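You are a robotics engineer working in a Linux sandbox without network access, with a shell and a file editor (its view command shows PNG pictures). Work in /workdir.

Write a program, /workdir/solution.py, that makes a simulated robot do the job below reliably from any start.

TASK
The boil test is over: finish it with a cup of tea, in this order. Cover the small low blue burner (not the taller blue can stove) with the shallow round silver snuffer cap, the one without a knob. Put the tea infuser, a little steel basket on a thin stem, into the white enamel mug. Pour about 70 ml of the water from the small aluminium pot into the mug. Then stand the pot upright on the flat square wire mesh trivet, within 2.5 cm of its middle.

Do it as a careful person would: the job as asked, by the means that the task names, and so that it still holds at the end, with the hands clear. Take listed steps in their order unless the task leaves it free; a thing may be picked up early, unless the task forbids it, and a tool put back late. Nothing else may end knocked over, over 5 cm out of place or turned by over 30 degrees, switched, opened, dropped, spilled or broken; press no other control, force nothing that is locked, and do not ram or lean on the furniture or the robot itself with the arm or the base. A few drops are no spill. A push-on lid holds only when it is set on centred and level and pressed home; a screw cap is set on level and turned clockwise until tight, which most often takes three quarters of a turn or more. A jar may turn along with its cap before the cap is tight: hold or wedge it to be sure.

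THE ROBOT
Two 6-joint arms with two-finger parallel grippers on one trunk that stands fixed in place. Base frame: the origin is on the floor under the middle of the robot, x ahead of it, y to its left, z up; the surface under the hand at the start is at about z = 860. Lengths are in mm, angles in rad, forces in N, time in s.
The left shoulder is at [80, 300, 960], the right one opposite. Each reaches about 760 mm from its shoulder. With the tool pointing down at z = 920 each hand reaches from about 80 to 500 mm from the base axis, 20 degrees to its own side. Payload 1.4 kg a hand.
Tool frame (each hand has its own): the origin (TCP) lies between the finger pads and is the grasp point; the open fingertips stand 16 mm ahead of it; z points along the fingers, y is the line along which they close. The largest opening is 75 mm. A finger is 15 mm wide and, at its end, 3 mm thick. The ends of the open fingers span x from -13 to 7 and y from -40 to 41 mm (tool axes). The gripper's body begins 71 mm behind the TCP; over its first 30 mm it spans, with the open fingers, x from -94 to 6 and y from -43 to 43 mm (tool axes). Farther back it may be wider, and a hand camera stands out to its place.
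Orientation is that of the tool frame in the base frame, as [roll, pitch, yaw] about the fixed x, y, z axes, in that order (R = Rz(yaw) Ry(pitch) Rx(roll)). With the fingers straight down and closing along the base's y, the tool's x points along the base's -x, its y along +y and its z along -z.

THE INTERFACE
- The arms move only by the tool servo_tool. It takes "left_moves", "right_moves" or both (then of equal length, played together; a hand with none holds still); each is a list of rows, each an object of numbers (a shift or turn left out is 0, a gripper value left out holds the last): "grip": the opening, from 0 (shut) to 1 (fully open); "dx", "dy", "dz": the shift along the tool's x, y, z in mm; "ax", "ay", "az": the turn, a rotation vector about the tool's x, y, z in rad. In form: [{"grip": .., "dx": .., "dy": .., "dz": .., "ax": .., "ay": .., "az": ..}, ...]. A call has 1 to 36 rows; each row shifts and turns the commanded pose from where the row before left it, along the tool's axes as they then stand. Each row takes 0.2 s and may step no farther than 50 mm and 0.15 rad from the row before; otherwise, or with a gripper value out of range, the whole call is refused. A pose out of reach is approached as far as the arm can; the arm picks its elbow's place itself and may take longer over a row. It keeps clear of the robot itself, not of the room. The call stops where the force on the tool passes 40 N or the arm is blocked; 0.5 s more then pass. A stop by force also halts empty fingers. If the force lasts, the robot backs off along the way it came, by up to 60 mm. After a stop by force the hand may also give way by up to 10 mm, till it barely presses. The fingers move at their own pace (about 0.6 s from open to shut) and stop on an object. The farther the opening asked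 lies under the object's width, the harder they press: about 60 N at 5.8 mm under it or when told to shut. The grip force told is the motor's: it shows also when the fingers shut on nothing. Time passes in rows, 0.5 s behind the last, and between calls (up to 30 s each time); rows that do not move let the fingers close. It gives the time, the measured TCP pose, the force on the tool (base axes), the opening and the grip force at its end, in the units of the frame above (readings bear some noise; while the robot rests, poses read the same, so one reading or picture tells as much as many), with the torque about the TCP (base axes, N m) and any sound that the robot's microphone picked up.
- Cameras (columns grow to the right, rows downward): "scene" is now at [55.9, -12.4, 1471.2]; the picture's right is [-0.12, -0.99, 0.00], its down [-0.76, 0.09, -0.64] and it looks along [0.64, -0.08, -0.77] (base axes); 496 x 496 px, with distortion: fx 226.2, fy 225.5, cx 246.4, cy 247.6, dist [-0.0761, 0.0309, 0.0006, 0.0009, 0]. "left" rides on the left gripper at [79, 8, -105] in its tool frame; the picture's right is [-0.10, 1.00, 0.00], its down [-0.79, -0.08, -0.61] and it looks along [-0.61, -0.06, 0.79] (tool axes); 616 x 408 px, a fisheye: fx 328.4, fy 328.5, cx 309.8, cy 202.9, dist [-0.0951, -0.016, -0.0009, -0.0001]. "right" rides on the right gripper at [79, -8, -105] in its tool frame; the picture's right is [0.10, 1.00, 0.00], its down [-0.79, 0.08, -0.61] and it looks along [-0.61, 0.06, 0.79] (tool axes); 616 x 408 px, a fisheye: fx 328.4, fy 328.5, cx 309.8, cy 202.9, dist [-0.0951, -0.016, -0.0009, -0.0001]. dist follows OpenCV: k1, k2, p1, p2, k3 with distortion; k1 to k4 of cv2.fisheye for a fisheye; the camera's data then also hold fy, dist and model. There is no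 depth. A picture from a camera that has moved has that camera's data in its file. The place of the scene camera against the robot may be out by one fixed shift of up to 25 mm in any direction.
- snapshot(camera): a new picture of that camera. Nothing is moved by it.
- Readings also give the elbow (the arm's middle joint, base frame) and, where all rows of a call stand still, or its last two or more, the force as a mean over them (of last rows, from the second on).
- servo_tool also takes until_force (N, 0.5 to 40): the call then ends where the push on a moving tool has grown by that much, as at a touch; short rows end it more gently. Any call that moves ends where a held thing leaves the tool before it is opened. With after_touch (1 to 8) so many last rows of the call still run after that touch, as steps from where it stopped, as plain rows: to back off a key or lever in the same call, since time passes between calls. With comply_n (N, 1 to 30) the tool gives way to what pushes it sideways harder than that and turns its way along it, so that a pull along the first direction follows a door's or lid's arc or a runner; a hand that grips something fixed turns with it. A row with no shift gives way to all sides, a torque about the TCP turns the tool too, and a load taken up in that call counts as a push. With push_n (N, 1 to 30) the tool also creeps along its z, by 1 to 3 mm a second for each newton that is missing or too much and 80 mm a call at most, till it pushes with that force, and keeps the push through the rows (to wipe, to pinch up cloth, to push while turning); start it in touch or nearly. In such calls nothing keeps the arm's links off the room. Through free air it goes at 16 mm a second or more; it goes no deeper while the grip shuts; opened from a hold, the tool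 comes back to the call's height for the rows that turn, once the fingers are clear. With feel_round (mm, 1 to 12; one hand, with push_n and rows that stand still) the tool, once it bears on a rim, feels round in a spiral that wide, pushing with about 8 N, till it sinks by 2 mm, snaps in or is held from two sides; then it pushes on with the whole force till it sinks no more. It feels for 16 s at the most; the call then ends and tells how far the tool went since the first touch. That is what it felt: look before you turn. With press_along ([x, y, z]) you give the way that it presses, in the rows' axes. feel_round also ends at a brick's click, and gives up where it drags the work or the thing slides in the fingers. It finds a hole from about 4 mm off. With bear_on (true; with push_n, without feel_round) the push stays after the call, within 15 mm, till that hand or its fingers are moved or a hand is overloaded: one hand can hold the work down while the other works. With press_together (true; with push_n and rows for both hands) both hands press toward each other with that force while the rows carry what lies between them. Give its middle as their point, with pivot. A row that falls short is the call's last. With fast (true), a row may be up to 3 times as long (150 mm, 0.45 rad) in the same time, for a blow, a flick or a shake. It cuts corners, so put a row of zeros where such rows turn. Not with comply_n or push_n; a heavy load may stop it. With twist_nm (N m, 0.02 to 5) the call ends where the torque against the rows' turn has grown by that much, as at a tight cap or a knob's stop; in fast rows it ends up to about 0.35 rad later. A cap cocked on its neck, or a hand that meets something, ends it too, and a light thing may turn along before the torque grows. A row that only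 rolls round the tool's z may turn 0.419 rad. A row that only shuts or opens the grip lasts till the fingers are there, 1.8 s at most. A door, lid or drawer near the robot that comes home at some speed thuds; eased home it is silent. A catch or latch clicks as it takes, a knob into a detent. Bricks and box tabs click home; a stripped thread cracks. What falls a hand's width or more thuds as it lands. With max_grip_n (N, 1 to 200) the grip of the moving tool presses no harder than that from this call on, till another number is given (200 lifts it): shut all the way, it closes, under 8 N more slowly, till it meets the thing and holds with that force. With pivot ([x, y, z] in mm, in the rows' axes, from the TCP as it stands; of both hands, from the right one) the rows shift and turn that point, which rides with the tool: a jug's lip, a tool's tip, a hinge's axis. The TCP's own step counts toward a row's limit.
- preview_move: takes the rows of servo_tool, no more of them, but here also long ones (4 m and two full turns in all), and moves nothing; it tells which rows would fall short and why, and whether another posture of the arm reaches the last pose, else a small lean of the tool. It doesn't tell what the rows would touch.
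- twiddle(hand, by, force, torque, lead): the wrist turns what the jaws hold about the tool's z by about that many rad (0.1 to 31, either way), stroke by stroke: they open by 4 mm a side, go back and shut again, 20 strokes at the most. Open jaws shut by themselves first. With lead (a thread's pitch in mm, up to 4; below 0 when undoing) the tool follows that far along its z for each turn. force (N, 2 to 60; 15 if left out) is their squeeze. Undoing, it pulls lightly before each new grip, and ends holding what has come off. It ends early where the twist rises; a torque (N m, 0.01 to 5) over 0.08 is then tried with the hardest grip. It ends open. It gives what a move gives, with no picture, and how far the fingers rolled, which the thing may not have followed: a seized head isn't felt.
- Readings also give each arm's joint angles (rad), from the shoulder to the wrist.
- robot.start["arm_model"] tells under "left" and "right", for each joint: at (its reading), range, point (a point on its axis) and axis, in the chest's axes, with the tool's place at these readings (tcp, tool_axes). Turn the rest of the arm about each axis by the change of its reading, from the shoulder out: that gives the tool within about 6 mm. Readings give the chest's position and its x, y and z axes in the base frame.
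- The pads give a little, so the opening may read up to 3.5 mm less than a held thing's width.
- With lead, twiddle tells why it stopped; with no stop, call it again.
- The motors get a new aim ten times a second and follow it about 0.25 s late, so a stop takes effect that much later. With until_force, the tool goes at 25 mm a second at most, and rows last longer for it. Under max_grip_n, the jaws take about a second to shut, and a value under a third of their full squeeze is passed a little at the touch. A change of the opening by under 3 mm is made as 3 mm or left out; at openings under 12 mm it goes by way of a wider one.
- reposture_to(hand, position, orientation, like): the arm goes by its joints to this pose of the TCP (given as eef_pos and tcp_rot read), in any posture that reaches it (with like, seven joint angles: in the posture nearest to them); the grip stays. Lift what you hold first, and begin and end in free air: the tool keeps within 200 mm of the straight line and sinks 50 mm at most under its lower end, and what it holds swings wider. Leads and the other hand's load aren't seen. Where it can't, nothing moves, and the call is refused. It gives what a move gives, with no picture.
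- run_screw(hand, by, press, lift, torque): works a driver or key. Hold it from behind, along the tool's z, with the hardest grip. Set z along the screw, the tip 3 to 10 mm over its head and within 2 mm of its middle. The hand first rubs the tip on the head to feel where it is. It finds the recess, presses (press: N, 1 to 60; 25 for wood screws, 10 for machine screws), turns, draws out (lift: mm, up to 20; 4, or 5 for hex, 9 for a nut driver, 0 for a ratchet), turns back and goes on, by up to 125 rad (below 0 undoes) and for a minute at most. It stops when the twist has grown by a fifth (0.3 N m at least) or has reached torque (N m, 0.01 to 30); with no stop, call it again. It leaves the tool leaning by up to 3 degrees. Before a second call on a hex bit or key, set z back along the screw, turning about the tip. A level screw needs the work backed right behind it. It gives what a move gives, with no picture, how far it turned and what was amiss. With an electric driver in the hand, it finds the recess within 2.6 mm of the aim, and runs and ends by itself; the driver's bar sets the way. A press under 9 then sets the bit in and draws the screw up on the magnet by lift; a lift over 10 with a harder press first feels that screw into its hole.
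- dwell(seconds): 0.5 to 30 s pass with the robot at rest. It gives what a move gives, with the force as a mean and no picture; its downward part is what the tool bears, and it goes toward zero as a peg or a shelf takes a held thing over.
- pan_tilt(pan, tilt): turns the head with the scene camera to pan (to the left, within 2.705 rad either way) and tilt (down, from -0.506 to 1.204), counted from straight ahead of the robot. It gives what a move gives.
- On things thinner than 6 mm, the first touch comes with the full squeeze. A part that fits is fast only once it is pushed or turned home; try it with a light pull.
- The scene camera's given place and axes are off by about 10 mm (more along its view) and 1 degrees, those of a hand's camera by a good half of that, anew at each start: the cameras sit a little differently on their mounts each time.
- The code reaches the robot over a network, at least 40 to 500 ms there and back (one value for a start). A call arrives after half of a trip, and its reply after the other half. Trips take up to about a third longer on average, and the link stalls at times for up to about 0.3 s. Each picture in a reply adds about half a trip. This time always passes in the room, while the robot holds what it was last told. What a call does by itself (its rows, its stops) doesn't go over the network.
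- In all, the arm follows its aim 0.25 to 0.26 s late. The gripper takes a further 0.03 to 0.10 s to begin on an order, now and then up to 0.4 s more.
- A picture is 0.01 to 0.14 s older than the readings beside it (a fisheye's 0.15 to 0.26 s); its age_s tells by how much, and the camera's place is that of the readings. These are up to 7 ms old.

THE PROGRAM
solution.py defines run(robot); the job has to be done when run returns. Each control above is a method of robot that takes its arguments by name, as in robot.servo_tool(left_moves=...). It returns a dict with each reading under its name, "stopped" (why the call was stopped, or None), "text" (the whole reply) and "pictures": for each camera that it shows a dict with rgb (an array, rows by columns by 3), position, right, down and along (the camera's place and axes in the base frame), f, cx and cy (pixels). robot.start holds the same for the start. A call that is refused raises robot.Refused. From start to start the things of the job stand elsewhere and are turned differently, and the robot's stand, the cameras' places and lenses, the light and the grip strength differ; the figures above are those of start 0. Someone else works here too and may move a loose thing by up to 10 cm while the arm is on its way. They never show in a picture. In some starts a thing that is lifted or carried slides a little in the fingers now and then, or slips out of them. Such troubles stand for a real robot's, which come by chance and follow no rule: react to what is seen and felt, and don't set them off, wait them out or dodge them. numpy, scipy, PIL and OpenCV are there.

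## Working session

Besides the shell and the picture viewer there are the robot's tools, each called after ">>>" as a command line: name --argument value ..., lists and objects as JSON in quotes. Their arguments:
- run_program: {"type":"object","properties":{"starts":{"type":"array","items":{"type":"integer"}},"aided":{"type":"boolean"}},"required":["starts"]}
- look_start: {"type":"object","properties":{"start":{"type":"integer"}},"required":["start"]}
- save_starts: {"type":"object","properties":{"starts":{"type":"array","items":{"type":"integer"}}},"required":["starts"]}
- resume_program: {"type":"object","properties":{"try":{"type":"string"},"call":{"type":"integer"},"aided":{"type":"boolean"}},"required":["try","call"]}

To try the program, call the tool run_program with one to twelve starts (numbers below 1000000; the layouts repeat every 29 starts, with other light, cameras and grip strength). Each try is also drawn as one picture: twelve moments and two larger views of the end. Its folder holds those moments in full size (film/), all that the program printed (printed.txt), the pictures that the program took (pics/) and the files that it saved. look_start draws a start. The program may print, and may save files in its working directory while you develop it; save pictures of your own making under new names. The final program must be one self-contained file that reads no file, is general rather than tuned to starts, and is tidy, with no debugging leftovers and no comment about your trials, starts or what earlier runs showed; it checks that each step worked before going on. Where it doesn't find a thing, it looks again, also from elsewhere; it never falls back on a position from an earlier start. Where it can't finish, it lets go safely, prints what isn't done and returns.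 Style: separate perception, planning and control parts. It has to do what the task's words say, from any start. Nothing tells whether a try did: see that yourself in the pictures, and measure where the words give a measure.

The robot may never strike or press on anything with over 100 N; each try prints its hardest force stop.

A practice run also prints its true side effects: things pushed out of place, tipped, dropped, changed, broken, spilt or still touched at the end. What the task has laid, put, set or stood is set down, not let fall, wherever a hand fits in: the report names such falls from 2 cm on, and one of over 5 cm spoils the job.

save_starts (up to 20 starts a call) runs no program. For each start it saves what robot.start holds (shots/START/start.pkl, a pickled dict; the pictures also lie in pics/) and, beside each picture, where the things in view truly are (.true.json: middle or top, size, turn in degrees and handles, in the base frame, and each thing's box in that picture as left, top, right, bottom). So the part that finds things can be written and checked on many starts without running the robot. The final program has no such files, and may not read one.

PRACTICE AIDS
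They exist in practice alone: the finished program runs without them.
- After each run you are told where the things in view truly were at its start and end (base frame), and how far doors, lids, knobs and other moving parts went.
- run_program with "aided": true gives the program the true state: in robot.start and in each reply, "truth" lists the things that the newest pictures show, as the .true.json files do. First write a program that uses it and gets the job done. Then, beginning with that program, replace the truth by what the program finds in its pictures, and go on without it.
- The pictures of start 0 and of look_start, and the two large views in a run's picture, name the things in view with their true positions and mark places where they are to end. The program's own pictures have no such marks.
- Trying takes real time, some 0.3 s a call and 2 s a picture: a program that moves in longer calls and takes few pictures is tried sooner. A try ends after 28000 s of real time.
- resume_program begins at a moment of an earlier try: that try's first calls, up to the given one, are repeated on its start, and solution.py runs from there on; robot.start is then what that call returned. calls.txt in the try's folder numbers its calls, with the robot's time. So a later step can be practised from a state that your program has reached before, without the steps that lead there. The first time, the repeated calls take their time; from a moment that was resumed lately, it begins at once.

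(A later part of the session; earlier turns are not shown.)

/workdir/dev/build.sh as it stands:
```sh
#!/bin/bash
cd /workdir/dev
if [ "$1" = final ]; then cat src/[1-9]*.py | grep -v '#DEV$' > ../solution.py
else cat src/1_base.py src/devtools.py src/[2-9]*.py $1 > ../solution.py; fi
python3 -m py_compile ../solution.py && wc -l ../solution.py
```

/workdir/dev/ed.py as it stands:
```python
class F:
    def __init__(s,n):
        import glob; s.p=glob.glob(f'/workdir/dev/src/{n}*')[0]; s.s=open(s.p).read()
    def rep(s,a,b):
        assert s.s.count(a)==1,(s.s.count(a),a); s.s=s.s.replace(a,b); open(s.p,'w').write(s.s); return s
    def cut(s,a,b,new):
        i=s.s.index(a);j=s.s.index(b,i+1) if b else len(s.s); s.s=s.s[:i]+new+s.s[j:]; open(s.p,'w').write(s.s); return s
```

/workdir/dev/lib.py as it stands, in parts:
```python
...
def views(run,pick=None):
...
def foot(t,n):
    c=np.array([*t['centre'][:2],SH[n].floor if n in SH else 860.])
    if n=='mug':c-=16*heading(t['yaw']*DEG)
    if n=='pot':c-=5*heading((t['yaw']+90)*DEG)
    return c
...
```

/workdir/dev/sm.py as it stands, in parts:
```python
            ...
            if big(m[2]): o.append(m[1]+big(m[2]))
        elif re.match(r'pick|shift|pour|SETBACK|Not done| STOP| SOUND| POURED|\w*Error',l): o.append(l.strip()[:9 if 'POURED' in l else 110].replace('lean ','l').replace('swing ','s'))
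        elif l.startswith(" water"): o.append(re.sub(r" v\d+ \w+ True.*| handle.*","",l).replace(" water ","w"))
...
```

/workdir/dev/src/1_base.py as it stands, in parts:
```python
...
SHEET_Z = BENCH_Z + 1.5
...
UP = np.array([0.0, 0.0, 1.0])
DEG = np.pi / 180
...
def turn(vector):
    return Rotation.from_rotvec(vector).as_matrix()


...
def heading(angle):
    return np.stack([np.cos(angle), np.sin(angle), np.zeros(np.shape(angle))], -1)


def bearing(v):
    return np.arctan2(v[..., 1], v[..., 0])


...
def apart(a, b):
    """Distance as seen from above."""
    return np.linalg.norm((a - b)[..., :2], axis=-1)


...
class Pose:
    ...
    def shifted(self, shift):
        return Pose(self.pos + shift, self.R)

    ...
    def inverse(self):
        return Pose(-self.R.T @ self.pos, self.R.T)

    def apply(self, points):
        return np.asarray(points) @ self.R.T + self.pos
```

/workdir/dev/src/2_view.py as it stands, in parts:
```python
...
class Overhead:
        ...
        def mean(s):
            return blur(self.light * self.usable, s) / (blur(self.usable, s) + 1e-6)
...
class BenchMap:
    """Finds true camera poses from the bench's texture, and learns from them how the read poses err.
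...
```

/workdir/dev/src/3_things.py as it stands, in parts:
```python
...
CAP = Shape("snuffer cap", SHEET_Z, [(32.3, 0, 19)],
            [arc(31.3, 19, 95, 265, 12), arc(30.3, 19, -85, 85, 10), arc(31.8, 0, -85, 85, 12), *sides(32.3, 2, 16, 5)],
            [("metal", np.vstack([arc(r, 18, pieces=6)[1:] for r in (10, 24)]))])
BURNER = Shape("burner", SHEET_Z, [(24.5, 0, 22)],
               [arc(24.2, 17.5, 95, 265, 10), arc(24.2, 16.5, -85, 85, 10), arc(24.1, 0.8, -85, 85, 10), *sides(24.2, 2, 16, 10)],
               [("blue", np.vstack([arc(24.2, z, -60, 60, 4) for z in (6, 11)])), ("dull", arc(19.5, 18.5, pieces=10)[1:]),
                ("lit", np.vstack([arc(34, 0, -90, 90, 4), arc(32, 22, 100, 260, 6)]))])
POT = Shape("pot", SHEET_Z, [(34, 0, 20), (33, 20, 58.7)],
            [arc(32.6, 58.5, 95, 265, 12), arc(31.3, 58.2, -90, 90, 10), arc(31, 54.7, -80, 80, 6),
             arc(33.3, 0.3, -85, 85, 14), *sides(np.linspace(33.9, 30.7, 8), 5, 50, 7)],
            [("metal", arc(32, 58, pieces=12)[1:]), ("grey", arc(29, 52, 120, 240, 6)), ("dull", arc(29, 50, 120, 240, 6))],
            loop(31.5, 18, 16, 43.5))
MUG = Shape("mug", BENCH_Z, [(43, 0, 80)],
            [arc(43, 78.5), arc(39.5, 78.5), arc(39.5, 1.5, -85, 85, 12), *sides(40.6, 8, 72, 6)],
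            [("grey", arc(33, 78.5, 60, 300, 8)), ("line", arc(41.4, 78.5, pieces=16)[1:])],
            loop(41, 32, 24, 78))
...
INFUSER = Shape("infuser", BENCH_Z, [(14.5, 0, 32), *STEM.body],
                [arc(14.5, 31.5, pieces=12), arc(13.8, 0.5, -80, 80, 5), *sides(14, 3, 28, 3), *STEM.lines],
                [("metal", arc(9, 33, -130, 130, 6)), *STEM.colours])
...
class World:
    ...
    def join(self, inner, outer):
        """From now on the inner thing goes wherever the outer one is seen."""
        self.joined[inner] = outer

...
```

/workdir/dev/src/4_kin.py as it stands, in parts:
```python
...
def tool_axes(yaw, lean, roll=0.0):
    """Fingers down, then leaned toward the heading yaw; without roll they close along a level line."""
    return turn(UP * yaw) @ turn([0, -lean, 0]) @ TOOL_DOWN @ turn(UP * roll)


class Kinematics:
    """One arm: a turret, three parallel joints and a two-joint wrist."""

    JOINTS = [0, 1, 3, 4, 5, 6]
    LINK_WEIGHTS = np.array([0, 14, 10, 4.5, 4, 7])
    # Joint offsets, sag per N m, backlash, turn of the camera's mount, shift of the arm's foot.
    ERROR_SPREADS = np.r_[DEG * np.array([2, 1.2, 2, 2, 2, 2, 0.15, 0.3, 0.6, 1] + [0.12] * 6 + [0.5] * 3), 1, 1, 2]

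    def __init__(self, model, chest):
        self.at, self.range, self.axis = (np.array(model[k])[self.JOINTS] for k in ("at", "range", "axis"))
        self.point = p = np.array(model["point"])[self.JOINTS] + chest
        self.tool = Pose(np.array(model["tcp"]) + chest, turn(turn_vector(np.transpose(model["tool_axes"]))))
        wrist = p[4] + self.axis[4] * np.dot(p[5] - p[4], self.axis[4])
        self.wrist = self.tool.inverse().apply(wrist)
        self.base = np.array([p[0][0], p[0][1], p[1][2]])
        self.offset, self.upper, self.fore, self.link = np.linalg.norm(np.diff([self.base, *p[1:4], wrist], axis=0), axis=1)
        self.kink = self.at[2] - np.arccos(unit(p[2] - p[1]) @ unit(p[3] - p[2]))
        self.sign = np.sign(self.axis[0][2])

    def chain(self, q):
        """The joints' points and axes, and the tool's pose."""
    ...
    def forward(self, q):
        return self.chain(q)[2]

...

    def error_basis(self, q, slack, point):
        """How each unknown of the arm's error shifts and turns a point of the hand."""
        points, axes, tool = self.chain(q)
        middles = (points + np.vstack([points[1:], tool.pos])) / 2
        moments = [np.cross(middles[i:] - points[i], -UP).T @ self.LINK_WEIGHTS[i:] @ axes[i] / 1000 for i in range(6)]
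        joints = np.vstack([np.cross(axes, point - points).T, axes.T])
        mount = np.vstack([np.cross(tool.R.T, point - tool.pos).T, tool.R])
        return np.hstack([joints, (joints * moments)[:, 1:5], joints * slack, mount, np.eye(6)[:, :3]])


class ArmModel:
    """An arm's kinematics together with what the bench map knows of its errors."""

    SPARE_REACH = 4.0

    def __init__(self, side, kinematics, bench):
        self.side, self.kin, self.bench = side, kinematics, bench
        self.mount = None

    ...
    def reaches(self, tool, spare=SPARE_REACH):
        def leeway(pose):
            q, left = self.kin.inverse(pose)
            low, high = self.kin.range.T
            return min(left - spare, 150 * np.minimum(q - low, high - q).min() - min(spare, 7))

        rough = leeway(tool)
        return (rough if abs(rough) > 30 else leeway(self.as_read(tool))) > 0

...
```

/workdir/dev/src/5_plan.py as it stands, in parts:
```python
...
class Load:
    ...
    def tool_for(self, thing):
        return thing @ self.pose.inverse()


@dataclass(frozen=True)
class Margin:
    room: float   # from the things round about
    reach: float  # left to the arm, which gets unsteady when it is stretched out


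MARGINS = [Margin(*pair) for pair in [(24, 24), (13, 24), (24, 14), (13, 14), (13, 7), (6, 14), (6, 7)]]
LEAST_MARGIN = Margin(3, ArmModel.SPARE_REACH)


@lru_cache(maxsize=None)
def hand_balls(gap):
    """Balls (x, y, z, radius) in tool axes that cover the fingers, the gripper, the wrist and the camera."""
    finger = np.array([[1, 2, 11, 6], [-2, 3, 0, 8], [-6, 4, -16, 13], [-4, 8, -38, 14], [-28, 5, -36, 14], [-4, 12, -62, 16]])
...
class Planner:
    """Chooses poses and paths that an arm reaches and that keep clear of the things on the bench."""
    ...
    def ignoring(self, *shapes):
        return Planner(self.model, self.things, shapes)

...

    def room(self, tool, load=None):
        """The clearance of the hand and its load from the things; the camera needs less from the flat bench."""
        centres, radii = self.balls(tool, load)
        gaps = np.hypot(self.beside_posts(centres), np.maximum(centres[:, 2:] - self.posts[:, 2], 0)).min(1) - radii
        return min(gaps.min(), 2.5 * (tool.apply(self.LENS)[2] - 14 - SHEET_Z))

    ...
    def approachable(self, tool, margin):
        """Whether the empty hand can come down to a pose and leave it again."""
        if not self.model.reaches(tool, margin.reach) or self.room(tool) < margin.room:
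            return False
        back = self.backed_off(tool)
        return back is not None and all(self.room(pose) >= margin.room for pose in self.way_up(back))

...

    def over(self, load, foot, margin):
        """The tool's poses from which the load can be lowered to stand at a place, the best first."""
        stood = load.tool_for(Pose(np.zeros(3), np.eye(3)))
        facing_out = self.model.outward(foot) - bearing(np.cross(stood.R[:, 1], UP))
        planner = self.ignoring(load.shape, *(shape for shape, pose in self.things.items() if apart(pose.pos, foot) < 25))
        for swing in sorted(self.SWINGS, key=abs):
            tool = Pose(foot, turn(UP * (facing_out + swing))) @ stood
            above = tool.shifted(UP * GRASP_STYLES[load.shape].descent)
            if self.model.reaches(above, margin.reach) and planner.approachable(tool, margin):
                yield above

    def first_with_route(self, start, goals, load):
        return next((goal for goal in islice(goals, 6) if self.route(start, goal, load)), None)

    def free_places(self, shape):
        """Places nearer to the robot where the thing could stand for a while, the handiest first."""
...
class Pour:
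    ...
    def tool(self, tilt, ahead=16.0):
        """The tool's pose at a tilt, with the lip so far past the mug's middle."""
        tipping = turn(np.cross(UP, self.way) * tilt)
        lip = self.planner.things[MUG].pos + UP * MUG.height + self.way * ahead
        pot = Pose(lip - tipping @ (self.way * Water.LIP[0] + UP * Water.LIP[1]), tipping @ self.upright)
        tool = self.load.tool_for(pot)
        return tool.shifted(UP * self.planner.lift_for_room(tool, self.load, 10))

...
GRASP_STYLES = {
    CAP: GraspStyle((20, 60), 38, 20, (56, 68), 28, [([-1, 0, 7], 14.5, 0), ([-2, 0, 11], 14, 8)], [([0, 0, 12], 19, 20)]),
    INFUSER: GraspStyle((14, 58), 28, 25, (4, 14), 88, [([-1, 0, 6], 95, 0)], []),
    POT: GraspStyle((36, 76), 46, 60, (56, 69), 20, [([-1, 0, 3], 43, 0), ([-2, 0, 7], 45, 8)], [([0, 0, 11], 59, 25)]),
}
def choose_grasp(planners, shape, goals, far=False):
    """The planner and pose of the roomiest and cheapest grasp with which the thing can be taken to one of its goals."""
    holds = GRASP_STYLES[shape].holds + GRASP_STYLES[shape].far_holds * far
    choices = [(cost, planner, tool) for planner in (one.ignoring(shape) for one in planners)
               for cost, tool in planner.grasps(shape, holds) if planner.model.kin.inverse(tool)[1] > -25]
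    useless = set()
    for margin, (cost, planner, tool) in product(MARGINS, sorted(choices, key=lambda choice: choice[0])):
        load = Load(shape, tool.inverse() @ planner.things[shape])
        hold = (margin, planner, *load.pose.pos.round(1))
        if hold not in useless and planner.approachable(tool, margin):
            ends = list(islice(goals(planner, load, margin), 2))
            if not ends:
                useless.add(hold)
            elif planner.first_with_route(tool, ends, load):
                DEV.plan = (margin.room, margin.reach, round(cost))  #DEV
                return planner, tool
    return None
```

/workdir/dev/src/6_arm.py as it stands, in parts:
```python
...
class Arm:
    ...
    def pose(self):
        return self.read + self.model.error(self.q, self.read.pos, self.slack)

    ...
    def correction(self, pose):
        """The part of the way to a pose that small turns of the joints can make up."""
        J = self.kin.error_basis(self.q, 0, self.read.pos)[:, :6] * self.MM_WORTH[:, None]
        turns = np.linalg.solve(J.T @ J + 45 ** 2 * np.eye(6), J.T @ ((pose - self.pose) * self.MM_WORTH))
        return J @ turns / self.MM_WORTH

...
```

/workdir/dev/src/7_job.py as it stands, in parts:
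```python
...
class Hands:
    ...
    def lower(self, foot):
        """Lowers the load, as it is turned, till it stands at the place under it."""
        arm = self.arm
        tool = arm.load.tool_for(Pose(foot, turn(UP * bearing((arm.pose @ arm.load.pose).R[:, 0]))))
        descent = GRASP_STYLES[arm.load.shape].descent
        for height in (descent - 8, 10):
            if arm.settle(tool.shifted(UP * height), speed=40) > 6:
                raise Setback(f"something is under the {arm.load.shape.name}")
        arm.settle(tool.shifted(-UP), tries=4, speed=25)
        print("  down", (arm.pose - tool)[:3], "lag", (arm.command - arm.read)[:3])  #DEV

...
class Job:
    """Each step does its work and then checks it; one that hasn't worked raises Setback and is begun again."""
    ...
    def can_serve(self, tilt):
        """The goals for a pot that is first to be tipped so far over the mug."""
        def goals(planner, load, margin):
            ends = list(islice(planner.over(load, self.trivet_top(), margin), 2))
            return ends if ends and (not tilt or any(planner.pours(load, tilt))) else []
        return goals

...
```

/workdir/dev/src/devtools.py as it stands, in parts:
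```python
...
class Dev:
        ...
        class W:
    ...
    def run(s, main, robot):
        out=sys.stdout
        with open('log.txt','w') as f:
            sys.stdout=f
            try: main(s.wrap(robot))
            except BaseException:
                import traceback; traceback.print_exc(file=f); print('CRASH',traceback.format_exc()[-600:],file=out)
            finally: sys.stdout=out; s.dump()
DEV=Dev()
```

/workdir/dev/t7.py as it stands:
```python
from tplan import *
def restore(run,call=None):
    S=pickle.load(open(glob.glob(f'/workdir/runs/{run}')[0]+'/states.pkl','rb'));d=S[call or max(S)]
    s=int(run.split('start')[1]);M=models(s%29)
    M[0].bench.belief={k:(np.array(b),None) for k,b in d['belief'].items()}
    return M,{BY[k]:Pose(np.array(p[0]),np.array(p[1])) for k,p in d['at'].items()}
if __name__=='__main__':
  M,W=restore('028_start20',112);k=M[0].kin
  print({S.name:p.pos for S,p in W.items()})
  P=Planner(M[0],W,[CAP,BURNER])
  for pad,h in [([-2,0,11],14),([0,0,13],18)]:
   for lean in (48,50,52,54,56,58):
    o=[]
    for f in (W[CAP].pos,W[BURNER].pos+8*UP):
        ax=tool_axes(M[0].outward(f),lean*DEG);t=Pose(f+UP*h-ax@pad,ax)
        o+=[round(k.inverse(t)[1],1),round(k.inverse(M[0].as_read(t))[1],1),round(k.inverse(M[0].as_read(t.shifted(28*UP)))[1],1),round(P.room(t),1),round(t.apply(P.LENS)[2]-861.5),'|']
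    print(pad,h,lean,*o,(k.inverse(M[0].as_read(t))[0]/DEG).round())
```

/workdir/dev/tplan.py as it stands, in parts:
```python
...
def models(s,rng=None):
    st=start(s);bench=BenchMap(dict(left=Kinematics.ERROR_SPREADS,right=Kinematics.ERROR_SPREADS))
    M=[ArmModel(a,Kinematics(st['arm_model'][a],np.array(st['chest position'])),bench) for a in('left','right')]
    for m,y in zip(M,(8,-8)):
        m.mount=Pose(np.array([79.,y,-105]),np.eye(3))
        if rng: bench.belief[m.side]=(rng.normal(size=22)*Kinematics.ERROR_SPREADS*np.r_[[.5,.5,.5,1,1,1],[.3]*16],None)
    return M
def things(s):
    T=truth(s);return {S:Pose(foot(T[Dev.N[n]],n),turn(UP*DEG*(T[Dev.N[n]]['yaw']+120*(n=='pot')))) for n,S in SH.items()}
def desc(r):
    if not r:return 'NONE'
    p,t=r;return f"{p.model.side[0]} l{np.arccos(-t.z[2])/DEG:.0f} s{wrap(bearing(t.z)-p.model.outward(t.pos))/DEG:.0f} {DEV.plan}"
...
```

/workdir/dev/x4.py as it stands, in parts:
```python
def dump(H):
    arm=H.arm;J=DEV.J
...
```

```bash
cd /workdir/dev; sed -n 55,64p ../runs/028_start20/calls.txt | cut -c1-300; ls ../runs/028_start20/pics | head -40 | tr '\n' ' '; cat > t8.py <<'E'
from t7 import *
import re
# read TCP vs true TCP while a thing is held
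for d in sorted(glob.glob('/workdir/runs/02[0-8]_*'))+sorted(glob.glob('/workdir/runs/01[6-9]_*')):
    run=d.split('/')[-1]
    if not os.path.exists(d+'/views.pkl'): continue
    try: V=pickle.load(open(d+'/views.pkl','rb'))
    except Exception: continue
    o=[];last=None
    for v in V:
        if v.get('load') and v.get('held') and v['load']!=last:
            last=v['load'];n=last.split()[-1];t=v['truth'].get(n)
            if not t: continue
            S=BY[last];tool=Pose(*v['tool']);rd=Pose(*v['read'])@Pose(*v['mount']).inverse()
            c=np.array(t['centre'],float)-dict(pot=5).get(n,0)*heading((t['yaw']+90*(n=='pot'))*DEG)
            true=tool.pos+c-(tool@Pose(*v['held'])).apply(UP*S.height/2)
            o.append(f"{n[:3]} {v['camera'][0]} true-read {(true-rd.pos).round().astype(int)} est-read {(tool.pos-rd.pos).round().astype(int)} rot {((tool-rd)[3:]/DEG).round(1)}")
    if o: print(run,*o,sep='\n   ')
E
python3 t8.py
```

```text
55 114.3 s servo_tool
56 116.7 s servo_tool
57 118.9 s servo_tool
58 121.2 s servo_tool
59 123.8 s servo_tool
60 124.8 s servo_tool
61 125.1 s snapshot
62 128.5 s servo_tool
63 130.0 s servo_tool
64 130.2 s snapshot
000_left.json 000_left.png 000_right.json 000_right.png 000_scene.json 000_scene.png 005_left.json 005_left.png 011_right.json 011_right.png 014_scene.json 014_scene.png 017_left.json 017_left.png 021_left.json 021_left.png 025_left.json 025_left.png 028_left.json 028_left.png 032_left.json 032_left.png 037_right.json 037_right.png 041_right.json 041_right.png 045_right.json 045_right.png 049_right.json 049_right.png 053_right.json 053_right.png 057_right.json 057_right.png 065_left.json 065_left.png 078_left.json 078_left.png 082_left.json 082_left.png 022_start11
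   cap l true-read [-6  2 -1] est-read [ 0 -7 -1] rot [-0.2 -0.  -0.1]
   inf r true-read [  2 -11 -16] est-read [  5 -11 -12] rot [-1.2  2.9  1.1]
   pot l true-read [ 1 -1 -3] est-read [-2 -7 -1] rot [-0.3  0.1 -0.2]
022_start17
   cap l true-read [ -1   1 -17] est-read [-11  11 -15] rot [0.6 4.9 3.1]
   inf l true-read [  1   2 -19] est-read [ -5   9 -12] rot [-0.3  5.3  3. ]
   pot r true-read [ 0 -2 -6] est-read [-2  5 -2] rot [-5.1 -2.5  3.6]
022_start25
   cap l true-read [ 0  5 -8] est-read [ 0 14 -8] rot [-2.9  1.5  2.4]
   inf l true-read [-5  2 -3] est-read [-3  6 -2] rot [-2.7  1.2  3.5]
   pot r true-read [-5  0  2] est-read [3 9 5] rot [-1.5 -2.8  1.9]
023_start25
   pot r true-read [-4  0  5] est-read [6 6 3] rot [-1.9 -2.9  2.7]
024_start25
   pot r true-read [-3 -4  1] est-read [ 1  5 -5] rot [ 0.1 -4.7  2.2]
025_start25
   pot r true-read [-4  0  5] est-read [6 6 3] rot [-1.9 -2.9  2.7]
026_start25
   pot r true-read [-4  0  5] est-read [6 6 3] rot [-1.9 -2.9  2.7]
027_start25
   pot r true-read [-2  1  4] est-read [6 6 3] rot [-1.9 -2.9  2.7]
028_start20
   cap l true-read [-9  0 14] est-read [ 12 -24  14] rot [ 1.4 -5.3 -4.3]
   inf l true-read [-4 -4  8] est-read [ 19 -20   9] rot [-0.7 -5.4 -5.4]
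028_start4
   cap l true-read [-2  2  0] est-read [-2 -5  1] rot [ 1.4  0.  -4.2]
   inf r true-read [  9 -17 -15] est-read [  5 -16 -15] rot [-3.6  2.  -2.2]
   pot r true-read [  2  -5 -21] est-read [ -2 -17 -19] rot [-0.6  4.6 -2.1]
028_start47
   inf l true-read [-2 -1 -3] est-read [ 0 -2 -2] rot [ 2.3 -0.5 -1. ]
   cap l true-read [-1  0 -5] est-read [-1 -2 -4] rot [ 2.4  0.  -0.4]
   inf r true-read [-1 -3 -3] est-read [-1 -2 -2] rot [-1.4 -0.6  3. ]
   pot r true-read [ 0 -3 -6] est-read [-1 -3 -4] rot [-2.6 -0.4  2.2]
018_start34
   pot r true-read [-2  3 -4] est-read [  8 -18  -2] rot [-1.7 -0.7 -0.8]
018_start5
   pot r true-read [-2  3 -3] est-read [  8 -18  -1] rot [-1.6 -1.5 -1. ]
019_start1
   cap l true-read [ -3   7 -11] est-read [ -7  21 -12] rot [-0.7  4.   0.1]
   inf r true-read [-4 -1  0] est-read [-6 12  2] rot [ 0.5 -1.4  2.2]
019_start11
   cap l true-read [-2 -1 -2] est-read [ 0 -8 -1] rot [-0.   0.1 -0.2]
   inf r true-read [  1 -12 -16] est-read [  5 -11 -10] rot [-0.9  2.9  0.8]
   pot l true-read [-2  1 -1] est-read [-2 -7 -1] rot [-0.3  0.1 -0.1]
019_start34
   cap l true-read [-6 -1 10] est-read [ 13 -21  13] rot [-2.8 -3.7 -0.9]
   inf r true-read [ 0  1 -2] est-read [17 -8  0] rot [-0.6 -1.5 -0.6]
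```

```bash
cd /workdir/dev; cat > t9.py <<'E'
from t7 import *
import re
DATA=[]
for d in sorted(glob.glob('/workdir/runs/0*')):
    run=d.split('/')[-1]
    if not os.path.exists(d+'/views.pkl') or not os.path.exists(d+'/log.txt'): continue
    L=open(d+'/log.txt').read()
    found=re.findall(r'search (.*?) \d\.\d\d \[(.*?)\]',L)[:6]
    if len(found)<6: continue
    try: V=pickle.load(open(d+'/views.pkl','rb'))
    except Exception: continue
    s=int(run.split('start')[1])
    T=V[10]['truth'] if len(V)>10 else V[-1]['truth']
    if any(T[n] is None for n in SH): continue
    A=np.array([[float(x) for x in p.split()][:2] for n,p in found]);B=np.array([foot(T[n.split()[-1]],n.split()[-1])[:2] for n,p in found])
    a,b=A-A.mean(0),B-B.mean(0);th=np.arctan2((a[:,0]*b[:,1]-a[:,1]*b[:,0]).sum(),(a*b).sum());R=turn(UP*th)
    G=Pose(np.r_[B.mean(0),0]-R@np.r_[A.mean(0),0],R);res=np.abs(G.apply(np.c_[A,np.zeros(6)])[:,:2]-B).max()
    ok=[int(i) for i in re.findall(r' v(\d+) \w+ True',L)]
    for side in('left','right'):
        vs=[V[i] for i in ok if i<len(V) and V[i]['camera']==side and V[i]['error_basis'].shape[1]==22]
        if len(vs)>3: DATA.append(dict(run=run,s=s,side=side,res=res,B=[v['error_basis'] for v in vs],y=[G@Pose(*v['pose'])-Pose(*v['read']) for v in vs],read=[v['read'] for v in vs],mount=vs[0]['mount'],
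            scene=G@Pose(*V[0]['pose'])-Pose(*V[0]['read'])))
pickle.dump(DATA,open('/tmp/armdata.pkl','wb'))
print([(d['run'],d['side'][0],len(d['y']),round(d['res'])) for d in DATA])
E
python3 t9.py
```

```text
[('008_start14', 'l', 5, 1), ('008_start14', 'r', 6, 1), ('009_start14', 'l', 25, 1), ('009_start14', 'r', 29, 1), ('010_start5', 'l', 13, 1), ('010_start5', 'r', 18, 1), ('012_start5', 'l', 5, 1), ('012_start5', 'r', 14, 1), ('014_start5', 'l', 5, 2), ('014_start5', 'r', 10, 2), ('015_start5', 'l', 5, 2), ('015_start5', 'r', 10, 2), ('018_start34', 'l', 5, 2), ('018_start34', 'r', 10, 2), ('018_start5', 'l', 5, 1), ('018_start5', 'r', 16, 1), ('019_start1', 'l', 18, 1), ('019_start1', 'r', 15, 1), ('019_start11', 'l', 18, 2), ('019_start11', 'r', 7, 2), ('019_start34', 'l', 13, 2), ('019_start34', 'r', 15, 2), ('022_start11', 'l', 16, 2), ('022_start11', 'r', 7, 2), ('022_start17', 'l', 12, 2), ('022_start17', 'r', 16, 2), ('022_start25', 'l', 9, 1), ('022_start25', 'r', 18, 1), ('028_start20', 'l', 8, 2), ('028_start20', 'r', 6, 2), ('028_start4', 'l', 8, 1), ('028_start4', 'r', 19, 1), ('028_start47', 'l', 10, 1), ('028_start47', 'r', 17, 1)]
```

```bash
cd /workdir/dev; cat > t10.py <<'E'
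from t7 import *
D=[d for d in pickle.load(open('/tmp/armdata.pkl','rb')) if d['run'][:3] in('009','010','022','028') or d['run'] in('019_start1','019_start34')]
def fit(d,C):
    B=np.vstack(d['B']);y=np.concatenate(d['y']);K=B@C@B.T+np.kron(np.eye(len(y)//6),BenchMap.UNEXPLAINED)
    a=np.linalg.solve(K,y);return C@B.T@a,-.5*y@a-.5*np.linalg.slogdet(K)[1]
S0=Kinematics.ERROR_SPREADS;S1=S0.copy();S1[19:]=15
if __name__=='__main__':
 for d in D:
    x0,l0=fit(d,np.diag(S0**2));x1,l1=fit(d,np.diag(S1**2))
    k=models(d['s']%29)[d['side']=='right'].kin
    home=k.error_basis(k.at,0,k.tool.pos)[:3,:6]@x1[:6]
    print(d['run'],d['side'][0],f'gain {l1-l0:6.1f}','offs',(x1[:6]/DEG).round(1),'shift',x1[19:].round(),'home',home.round(),'scene',d['scene'][:3].round())
E
python3 t10.py
```

```text
009_start14 l gain   -0.4 offs [-0.  -0.4  0.4 -0.5  0.1 -1.9] shift [-5. -2.  1.] home [1. 2. 1.] scene [-4.  3. 14.]
009_start14 r gain   10.5 offs [-0.3 -0.3 -0.8  2.8 -1.   2.1] shift [ 7. -3. -4.] home [-8.  2.  7.] scene [-4.  3. 14.]
010_start5 l gain  121.8 offs [-0.6  1.  -1.  -5.3 -1.6  1. ] shift [-24.   1.   7.] home [26. -2. -7.] scene [ 6. -3. -6.]
010_start5 r gain    0.6 offs [-0.1 -0.6 -0.1 -0.5  1.3 -1.7] shift [-4.  3. -1.] home [ 3. -6.  4.] scene [ 6. -3. -6.]
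019_start1 l gain   20.4 offs [-1.   1.9 -2.1  4.3 -1.4 -1.5] shift [ 9. -2.  2.] home [-9.  3.  0.] scene [  8.  -5. -15.]
019_start1 r gain    6.9 offs [-0.2 -0.4  0.2 -1.7 -0.6 -1.2] shift [-6. -3.  3.] home [ 6. -0.  0.] scene [  8.  -5. -15.]
019_start34 l gain  127.9 offs [-0.5  0.7 -1.6 -5.  -1.5  1.1] shift [-24.   1.   5.] home [29. -2. -2.] scene [  7.   4. -29.]
019_start34 r gain    0.2 offs [ 0.1 -0.2 -0.4 -0.5  1.3 -1.5] shift [-5.  2.  1.] home [ 4. -4.  3.] scene [  7.   4. -29.]
022_start11 l gain   -3.6 offs [-0.  -0.   0.1 -0.4  0.5  0.4] shift [-2. -3.  0.] home [ 1.  1. -1.] scene [ 2. -6. -7.]
022_start11 r gain   -0.0 offs [-1.2 -0.1  0.2  0.9 -2.9 -1.1] shift [ 5. -1.  3.] home [-5.  1.  0.] scene [ 2. -6. -7.]
022_start17 l gain   11.2 offs [-0.1  1.7 -0.9  4.2  1.7  2. ] shift [ 8. -3.  4.] home [-14.   4.  -1.] scene [ 11. -14. -14.]
022_start17 r gain   -5.4 offs [ 0.1 -0.7  0.4 -0.6 -0.7 -6. ] shift [ 1. -2.  1.] home [ 1. -2.  2.] scene [ 11. -14. -14.]
022_start25 l gain   -5.8 offs [-1.  -0.2  0.4  0.9 -1.9  2.8] shift [-0.  1.  2.] home [-6. -3. -0.] scene [ -2.  -6. -14.]
022_start25 r gain   19.7 offs [-0.1 -0.3 -0.8 -2.   0.1 -2.3] shift [-10.   2.  -0.] home [13. -2.  3.] scene [ -2.  -6. -14.]
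028_start20 l gain  133.1 offs [ 0.   0.9 -1.8 -5.1 -0.3 -3.3] shift [-27.   1.   5.] home [30.  2. -3.] scene [ -8. -18.   3.]
028_start20 r gain   -4.9 offs [ 0.6 -0.9 -0.  -1.   2.9  1.8] shift [-3.  1.  1.] home [ 6. -4.  4.] scene [ -8. -18.   3.]
028_start4 l gain   -2.1 offs [-0.5 -0.8  0.6 -0.3 -1.3 -3.7] shift [-2. -4.  3.] home [-1.  2.  2.] scene [ 1. -3. -4.]
028_start4 r gain   23.6 offs [-0.5  0.4 -0.5  3.9  0.6  0.3] shift [ 9. -1. -2.] home [-14.  -5.   3.] scene [ 1. -3. -4.]
028_start47 l gain   -4.2 offs [ 0.4 -0.4  0.2 -0.3  1.6 -1.7] shift [ 0. -3.  2.] home [0. 4. 1.] scene [  8.  -2. -11.]
028_start47 r gain   -6.1 offs [-0.1 -0.5  0.   0.2 -0.4 -3.2] shift [ 1.  1. -0.] home [-1. -2.  3.] scene [  8.  -2. -11.]
```

```bash
cd /workdir/dev; cat > t11.py <<'E'
from t10 import *
from scipy.optimize import minimize
KS={(d['s'],d['side']):models(d['s']%29)[d['side']=='right'].kin for d in D}
def cov(d,S,ref,g):
    k=KS[d['s'],d['side']]
    if ref is None: q=k.at
    else:
        p=np.array([ref[0],ref[1]*(1 if d['side']=='left' else -1),ref[2]]);q=k.inverse(Pose(p,tool_axes(bearing(p-k.base),ref[3]*DEG)))[0]
    T=np.eye(22);T[19:,:6]=-g*k.error_basis(q,0,k.forward(q).pos)[:3,:6]
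    return T
def total(S,Ts): return sum(fit(d,(T*S**2)@T.T)[1] for d,T in zip(D,Ts))
S=S0.copy();S[:6]=np.array([.6,.9,1,3,1.6,2.6])*DEG;S[19:]=3
print('old',round(total(S0,[np.eye(22)]*len(D))),'wide',round(total(S1,[np.eye(22)]*len(D))))
for ref in [None,(350,300,885,0),(400,200,900,0),(450,100,900,20),(500,200,900,30),(500,300,900,30),(450,300,900,15),(550,300,900,45)]:
    print(ref,[round(total(S,[cov(d,S,ref,g) for d in D])) for g in(.7,.85,1)])
Ts=[cov(d,S,None,.85) for d in D]
idx=[0,1,2,3,4,5,6,7,8,9]+[10]*6+[11]*3+[12]*3
x0=np.log([S[idx.index(i)] for i in range(13)])
r=minimize(lambda x:-total(np.exp(x)[idx],Ts),x0,method='L-BFGS-B',options=dict(maxiter=25))
print(round(-r.fun),(np.exp(r.x)/np.r_[[DEG]*12,1]).round(2))
X=np.array([fit(d,(T*np.exp(r.x)[idx]**2)@T.T)[0] for d,T in zip(D,Ts)]);print('mean',(X.mean(0)/np.r_[[DEG]*19,1,1,1]).round(2));print('sd',(X.std(0)/np.r_[[DEG]*19,1,1,1]).round(2))
E
python3 t11.py
```

```text
old 3405 wide 3849
None [3955, 3957, 3953]
(350, 300, 885, 0) [3956, 3957, 3954]
(400, 200, 900, 0) [3948, 3948, 3944]
(450, 100, 900, 20) [3919, 3918, 3915]
(500, 200, 900, 30) [3922, 3923, 3922]
(500, 300, 900, 30) [3926, 3927, 3927]
(450, 300, 900, 15) [3945, 3948, 3946]
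(550, 300, 900, 45) [3900, 3898, 3896]
4050 [0.45 0.58 0.53 2.79 1.39 2.53 0.04 0.   0.3  0.03 0.05 0.29 2.09]
mean [-0.23  0.08 -0.24 -0.27 -0.2  -0.89  0.03  0.    0.22  0.   -0.08  0.01  0.   -0.01 -0.   -0.01 -0.06 -0.16 -0.   -3.37 -0.51  1.25]
sd [ 0.37  0.51  0.32  2.75  1.37  2.36  0.01  0.    0.14  0.    0.03  0.02  0.02  0.01  0.01  0.01  0.23  0.21  0.06 10.5   2.07  2.42]
```

```bash
cd /workdir/dev; python3 - <<'E'
from ed import F
f=F(4)
f.rep('''    ERROR_SPREADS = np.r_[DEG * np.array([2, 1.2, 2, 2, 2, 2, 0.15, 0.3, 0.6, 1] + [0.12] * 6 + [0.5] * 3), 1, 1, 2]
''','''    ERROR_SPREADS = np.r_[DEG * np.r_[0.6, 0.7, 0.7, 3, 1.8, 2.8, 0.05, 0.08, 0.35, 0.2, [0.08] * 6, [0.4] * 3], 3, 3, 3]
''')
f.rep('''        self.sign = np.sign(self.axis[0][2])
''','''        self.sign = np.sign(self.axis[0][2])
        self.trimmed = 0.85 * self.jacobian(self.at, self.tool.pos) * np.repeat([1, 0], 3)[:, None]
''')
f.cut('''    def error_basis(self, q, slack, point):''','''class ArmModel''','''    def jacobian(self, q, point):
        points, axes, _ = self.chain(q)
        return np.vstack([np.cross(axes, point - points).T, axes.T])

    def error_basis(self, q, slack, point):
        """How each unknown of the arm's error shifts and turns a point of the hand.

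        In the arm's first posture the joints' offsets turn the tool, but hardly shift it: that part is trimmed out.
        """
        points, axes, tool = self.chain(q)
        middles = (points + np.vstack([points[1:], tool.pos])) / 2
        moments = [np.cross(middles[i:] - points[i], -UP).T @ self.LINK_WEIGHTS[i:] @ axes[i] / 1000 for i in range(6)]
        joints = self.jacobian(q, point)
        mount = np.vstack([np.cross(tool.R.T, point - tool.pos).T, tool.R])
        return np.hstack([joints - self.trimmed, (joints * moments)[:, 1:5], joints * slack, mount, np.eye(6)[:, :3]])


''')
f.rep('abs(rough) > 30','abs(rough) > 40')
F(6).rep('self.kin.error_basis(self.q, 0, self.read.pos)[:, :6] *','self.kin.jacobian(self.q, self.read.pos) *')
f=F(5)
f.cut('''    reach: float  # left''','''@lru_cache''','''    reach: float  # left to the arm, which gets unsteady when it is stretched out
    tip: int      # how many degrees a load may be tipped so that it gets farther


MARGINS = [Margin(*three) for three in [(24, 24, 0), (13, 24, 0), (24, 14, 0), (13, 14, 0), (13, 14, 4), (13, 7, 4),
                                        (13, 14, 8), (13, 7, 8), (6, 14, 8), (6, 7, 11)]]
LEAST_MARGIN = Margin(3, ArmModel.SPARE_REACH, 11)


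''')
f.cut('''    def over(self, load, foot, margin):''','''    def first_with_route''','''    def standing(self, load, thing, margin):
        """The tool's pose that sets the load down so; at the end of the arm's reach, tipped a little and just short of it."""
        hinge, descent = load.tool_for(thing).R[:, 1], UP * GRASP_STYLES[load.shape].descent
        tools = [load.tool_for(thing + np.r_[UP, -hinge * DEG] * tip) for tip in range(margin.tip + 1)]
        for tool, farther in zip(tools, tools[1:]):
            if self.model.reaches(tool.shifted(descent), 14) or self.lens_room(farther) < margin.room:
                return tool
        return tools[-1]

    def over(self, load, foot, margin):
        """The tool's poses from which the load can be lowered to stand at a place, the best first."""
        facing_out = self.model.outward(foot) - load.hand_yaw
        planner = self.ignoring(load.shape, *(shape for shape, pose in self.things.items() if apart(pose.pos, foot) < 25))
        for swing in sorted(self.SWINGS, key=abs):
            tool = self.standing(load, Pose(foot, turn(UP * (facing_out + swing))), margin)
            above = tool.shifted(UP * GRASP_STYLES[load.shape].descent)
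            if self.model.reaches(above, margin.reach) and planner.approachable(tool, margin):
                yield above

''')
f.rep('''        return thing @ self.pose.inverse()
''','''        return thing @ self.pose.inverse()

    @property
    def hand_yaw(self):
        """Which way the hand faces, in the thing's axes."""
        return bearing(np.cross(self.pose.R[1], UP))
''')
f.rep('''        stood = load.tool_for(Pose(np.zeros(3), np.eye(3)))
        hand_yaw, outward = bearing(np.cross(stood.R[:, 1], UP)), self.model.outward(mug)
''','''        hand_yaw, outward = load.hand_yaw, self.model.outward(mug)
''')
f.rep('''    def room(self, tool, load=None):
        """The clearance of the hand and its load from the things; the camera needs less from the flat bench."""
''','''    def lens_room(self, tool):
        """The camera's clearance from the bench, which counts for more as the bench is flat and well known."""
        return 2.5 * (tool.apply(self.LENS)[2] - 14 - SHEET_Z)

    def room(self, tool, load=None):
        """The clearance of the hand and its load from the things and the bench."""
''')
f.rep('min(gaps.min(), 2.5 * (tool.apply(self.LENS)[2] - 14 - SHEET_Z))','min(gaps.min(), self.lens_room(tool))')
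f.rep('inverse(tool)[1] > -25]','inverse(tool)[1] > -30]')
F(7).rep('''        tool = arm.load.tool_for(Pose(foot, turn(UP * bearing((arm.pose @ arm.load.pose).R[:, 0]))))
''','''        upright = turn(UP * bearing((arm.pose @ arm.load.pose).R[:, 0]))
        tool = self.planner.standing(arm.load, Pose(foot, upright), MARGINS[-1])
''')
E
./build.sh; cat > t12.py <<'E'
from tplan import *
# planner with a bad wrist offset on both arms
for s in range(int(sys.argv[1]),29,2):
    M=models(s);W=things(s);out=[];t0=time.time()
    for m in M: b=np.zeros(22);b[3]=float(sys.argv[2])*DEG;m.bench.belief[m.side]=(b,None)
    P=lambda:[Planner(m,W) for m in M]
    def go(S,goals):
        r=choose_grasp(P(),S,goals)
        if r: return desc(r)
        for foot in P()[0].free_places(S)[:24:4]:
            r=choose_grasp(P(),S,lambda p,l,m:p.over(l,foot,m),far=True)
            if r:
                W[S]=Pose(foot,W[S].R);return 'shift '+desc(r)+' then '+desc(choose_grasp(P(),S,goals))
        return 'UNREACHABLE'
    out.append(go(CAP,lambda p,l,r:p.over(l,W[BURNER].pos+8*UP,r)));W[CAP]=W[BURNER].shifted(8*UP);t1=time.time()
    W[INFUSER]=W[MUG].shifted([-14,0,4])
    J=Job.__new__(Job);J.at=W
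    out.append(go(POT,J.can_serve(75*DEG)))
    print(s,' | '.join(out).replace(', ',','),np.diff([t0,t1,time.time()]).round())
E
(timeout 560 python3 t12.py 0 -7 >/tmp/a0 2>&1 & timeout 560 python3 t12.py 1 -7 > /tmp/a1 2>&1; wait); sort -n /tmp/a0 /tmp/a1
```

```text
1883 ../solution.py
0 l l40 s-5 (13,14,11) | r l48 s-15 (24,24,6) [6. 0.]
1 l l38 s10 (6,7,2) | UNREACHABLE [ 9. 17.]
2 l l50 s-5 (13,24,13) | r l60 s0 (24,24,14) [1. 0.]
3 l l52 s0 (13,24,14) | r l64 s15 (13,14,45) [1. 1.]
4 l l48 s0 (24,24,10) | shift r l70 s0 (13,24,49) then r l58 s30 (24,24,32) [0. 3.]
5 l l52 s0 (13,14,22) | r l54 s0 (24,24,8) [3. 0.]
6 l l52 s0 (13,14,22) | r l46 s10 (24,24,7) [4. 0.]
7 l l50 s0 (24,24,12) | r l62 s20 (13,7,21) [0. 2.]
8 l l50 s0 (24,24,12) | UNREACHABLE [ 0. 19.]
9 l l52 s-5 (13,24,15) | UNREACHABLE [1. 9.]
10 l l52 s15 (13,24,18) | r l50 s0 (24,24,4) [2. 0.]
11 l l52 s-10 (13,14,16) | shift l l70 s0 (13,7,49) then l l64 s-20 (6,14,23) [3. 8.]
12 l l54 s0 (6,7,24) | r l60 s0 (24,24,14) [3. 0.]
13 l l52 s0 (13,14,22) | r l48 s0 (24,24,2) [5. 0.]
14 l l52 s0 (13,24,14) | r l56 s0 (24,24,10) [2. 0.]
15 l l46 s10 (24,24,10) | r l58 s-10 (24,24,15) [0. 0.]
16 l l38 s5 (13,7,1) | r l64 s0 (13,14,26) [3. 2.]
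17 l l44 s15 (24,24,10) | UNREACHABLE [ 0. 39.]
18 shift l l54 s0 (13,7,36) then NONE | r l60 s0 (24,24,14) [32.  0.]
19 l l50 s36 (24,14,29) | r l64 s0 (13,24,26) [3. 1.]
20 l l52 s0 (13,7,22) | shift r l66 s0 (24,24,45) then r l58 s-35 (24,24,28) [2. 5.]
21 l l52 s0 (13,14,14) | r l64 s-20 (13,14,44) [3. 1.]
22 l l50 s-20 (24,24,17) | r l54 s20 (13,7,34) [1. 4.]
23 l l52 s10 (13,14,16) | r l56 s-30 (24,24,18) [5. 0.]
24 l l54 s-15 (6,7,28) | l l64 s-10 (13,14,31) [4. 3.]
25 l l52 s5 (13,14,15) | r l64 s0 (13,24,26) [2. 1.]
26 UNREACHABLE | r l50 s0 (24,24,4) [24.  0.]
27 l l52 s0 (13,24,22) | r l56 s10 (24,24,29) [1. 1.]
28 r l52 s0 (13,24,22) | r l66 s25 (6,7,47) [1. 2.]
```

```bash
cd /workdir/dev; python3 - <<'E'
s=open('src/devtools.py').read()
s=s.replace("finally: sys.stdout=out; s.dump()","finally:\n                import resource; print('USE',resource.getrusage(0).ru_maxrss//1024,'MB',round(time.process_time()),'s cpu',round(s.t),'s',s.calls,'calls',file=f); sys.stdout=out; s.dump()")
open('src/devtools.py','w').write(s)
s=open('sm.py').read()
s=s.replace("pick|shift|pour|","USE|pick|shift|pour|")
open('sm.py','w').write(s)
E
./build.sh
```

```text
1884 ../solution.py
```

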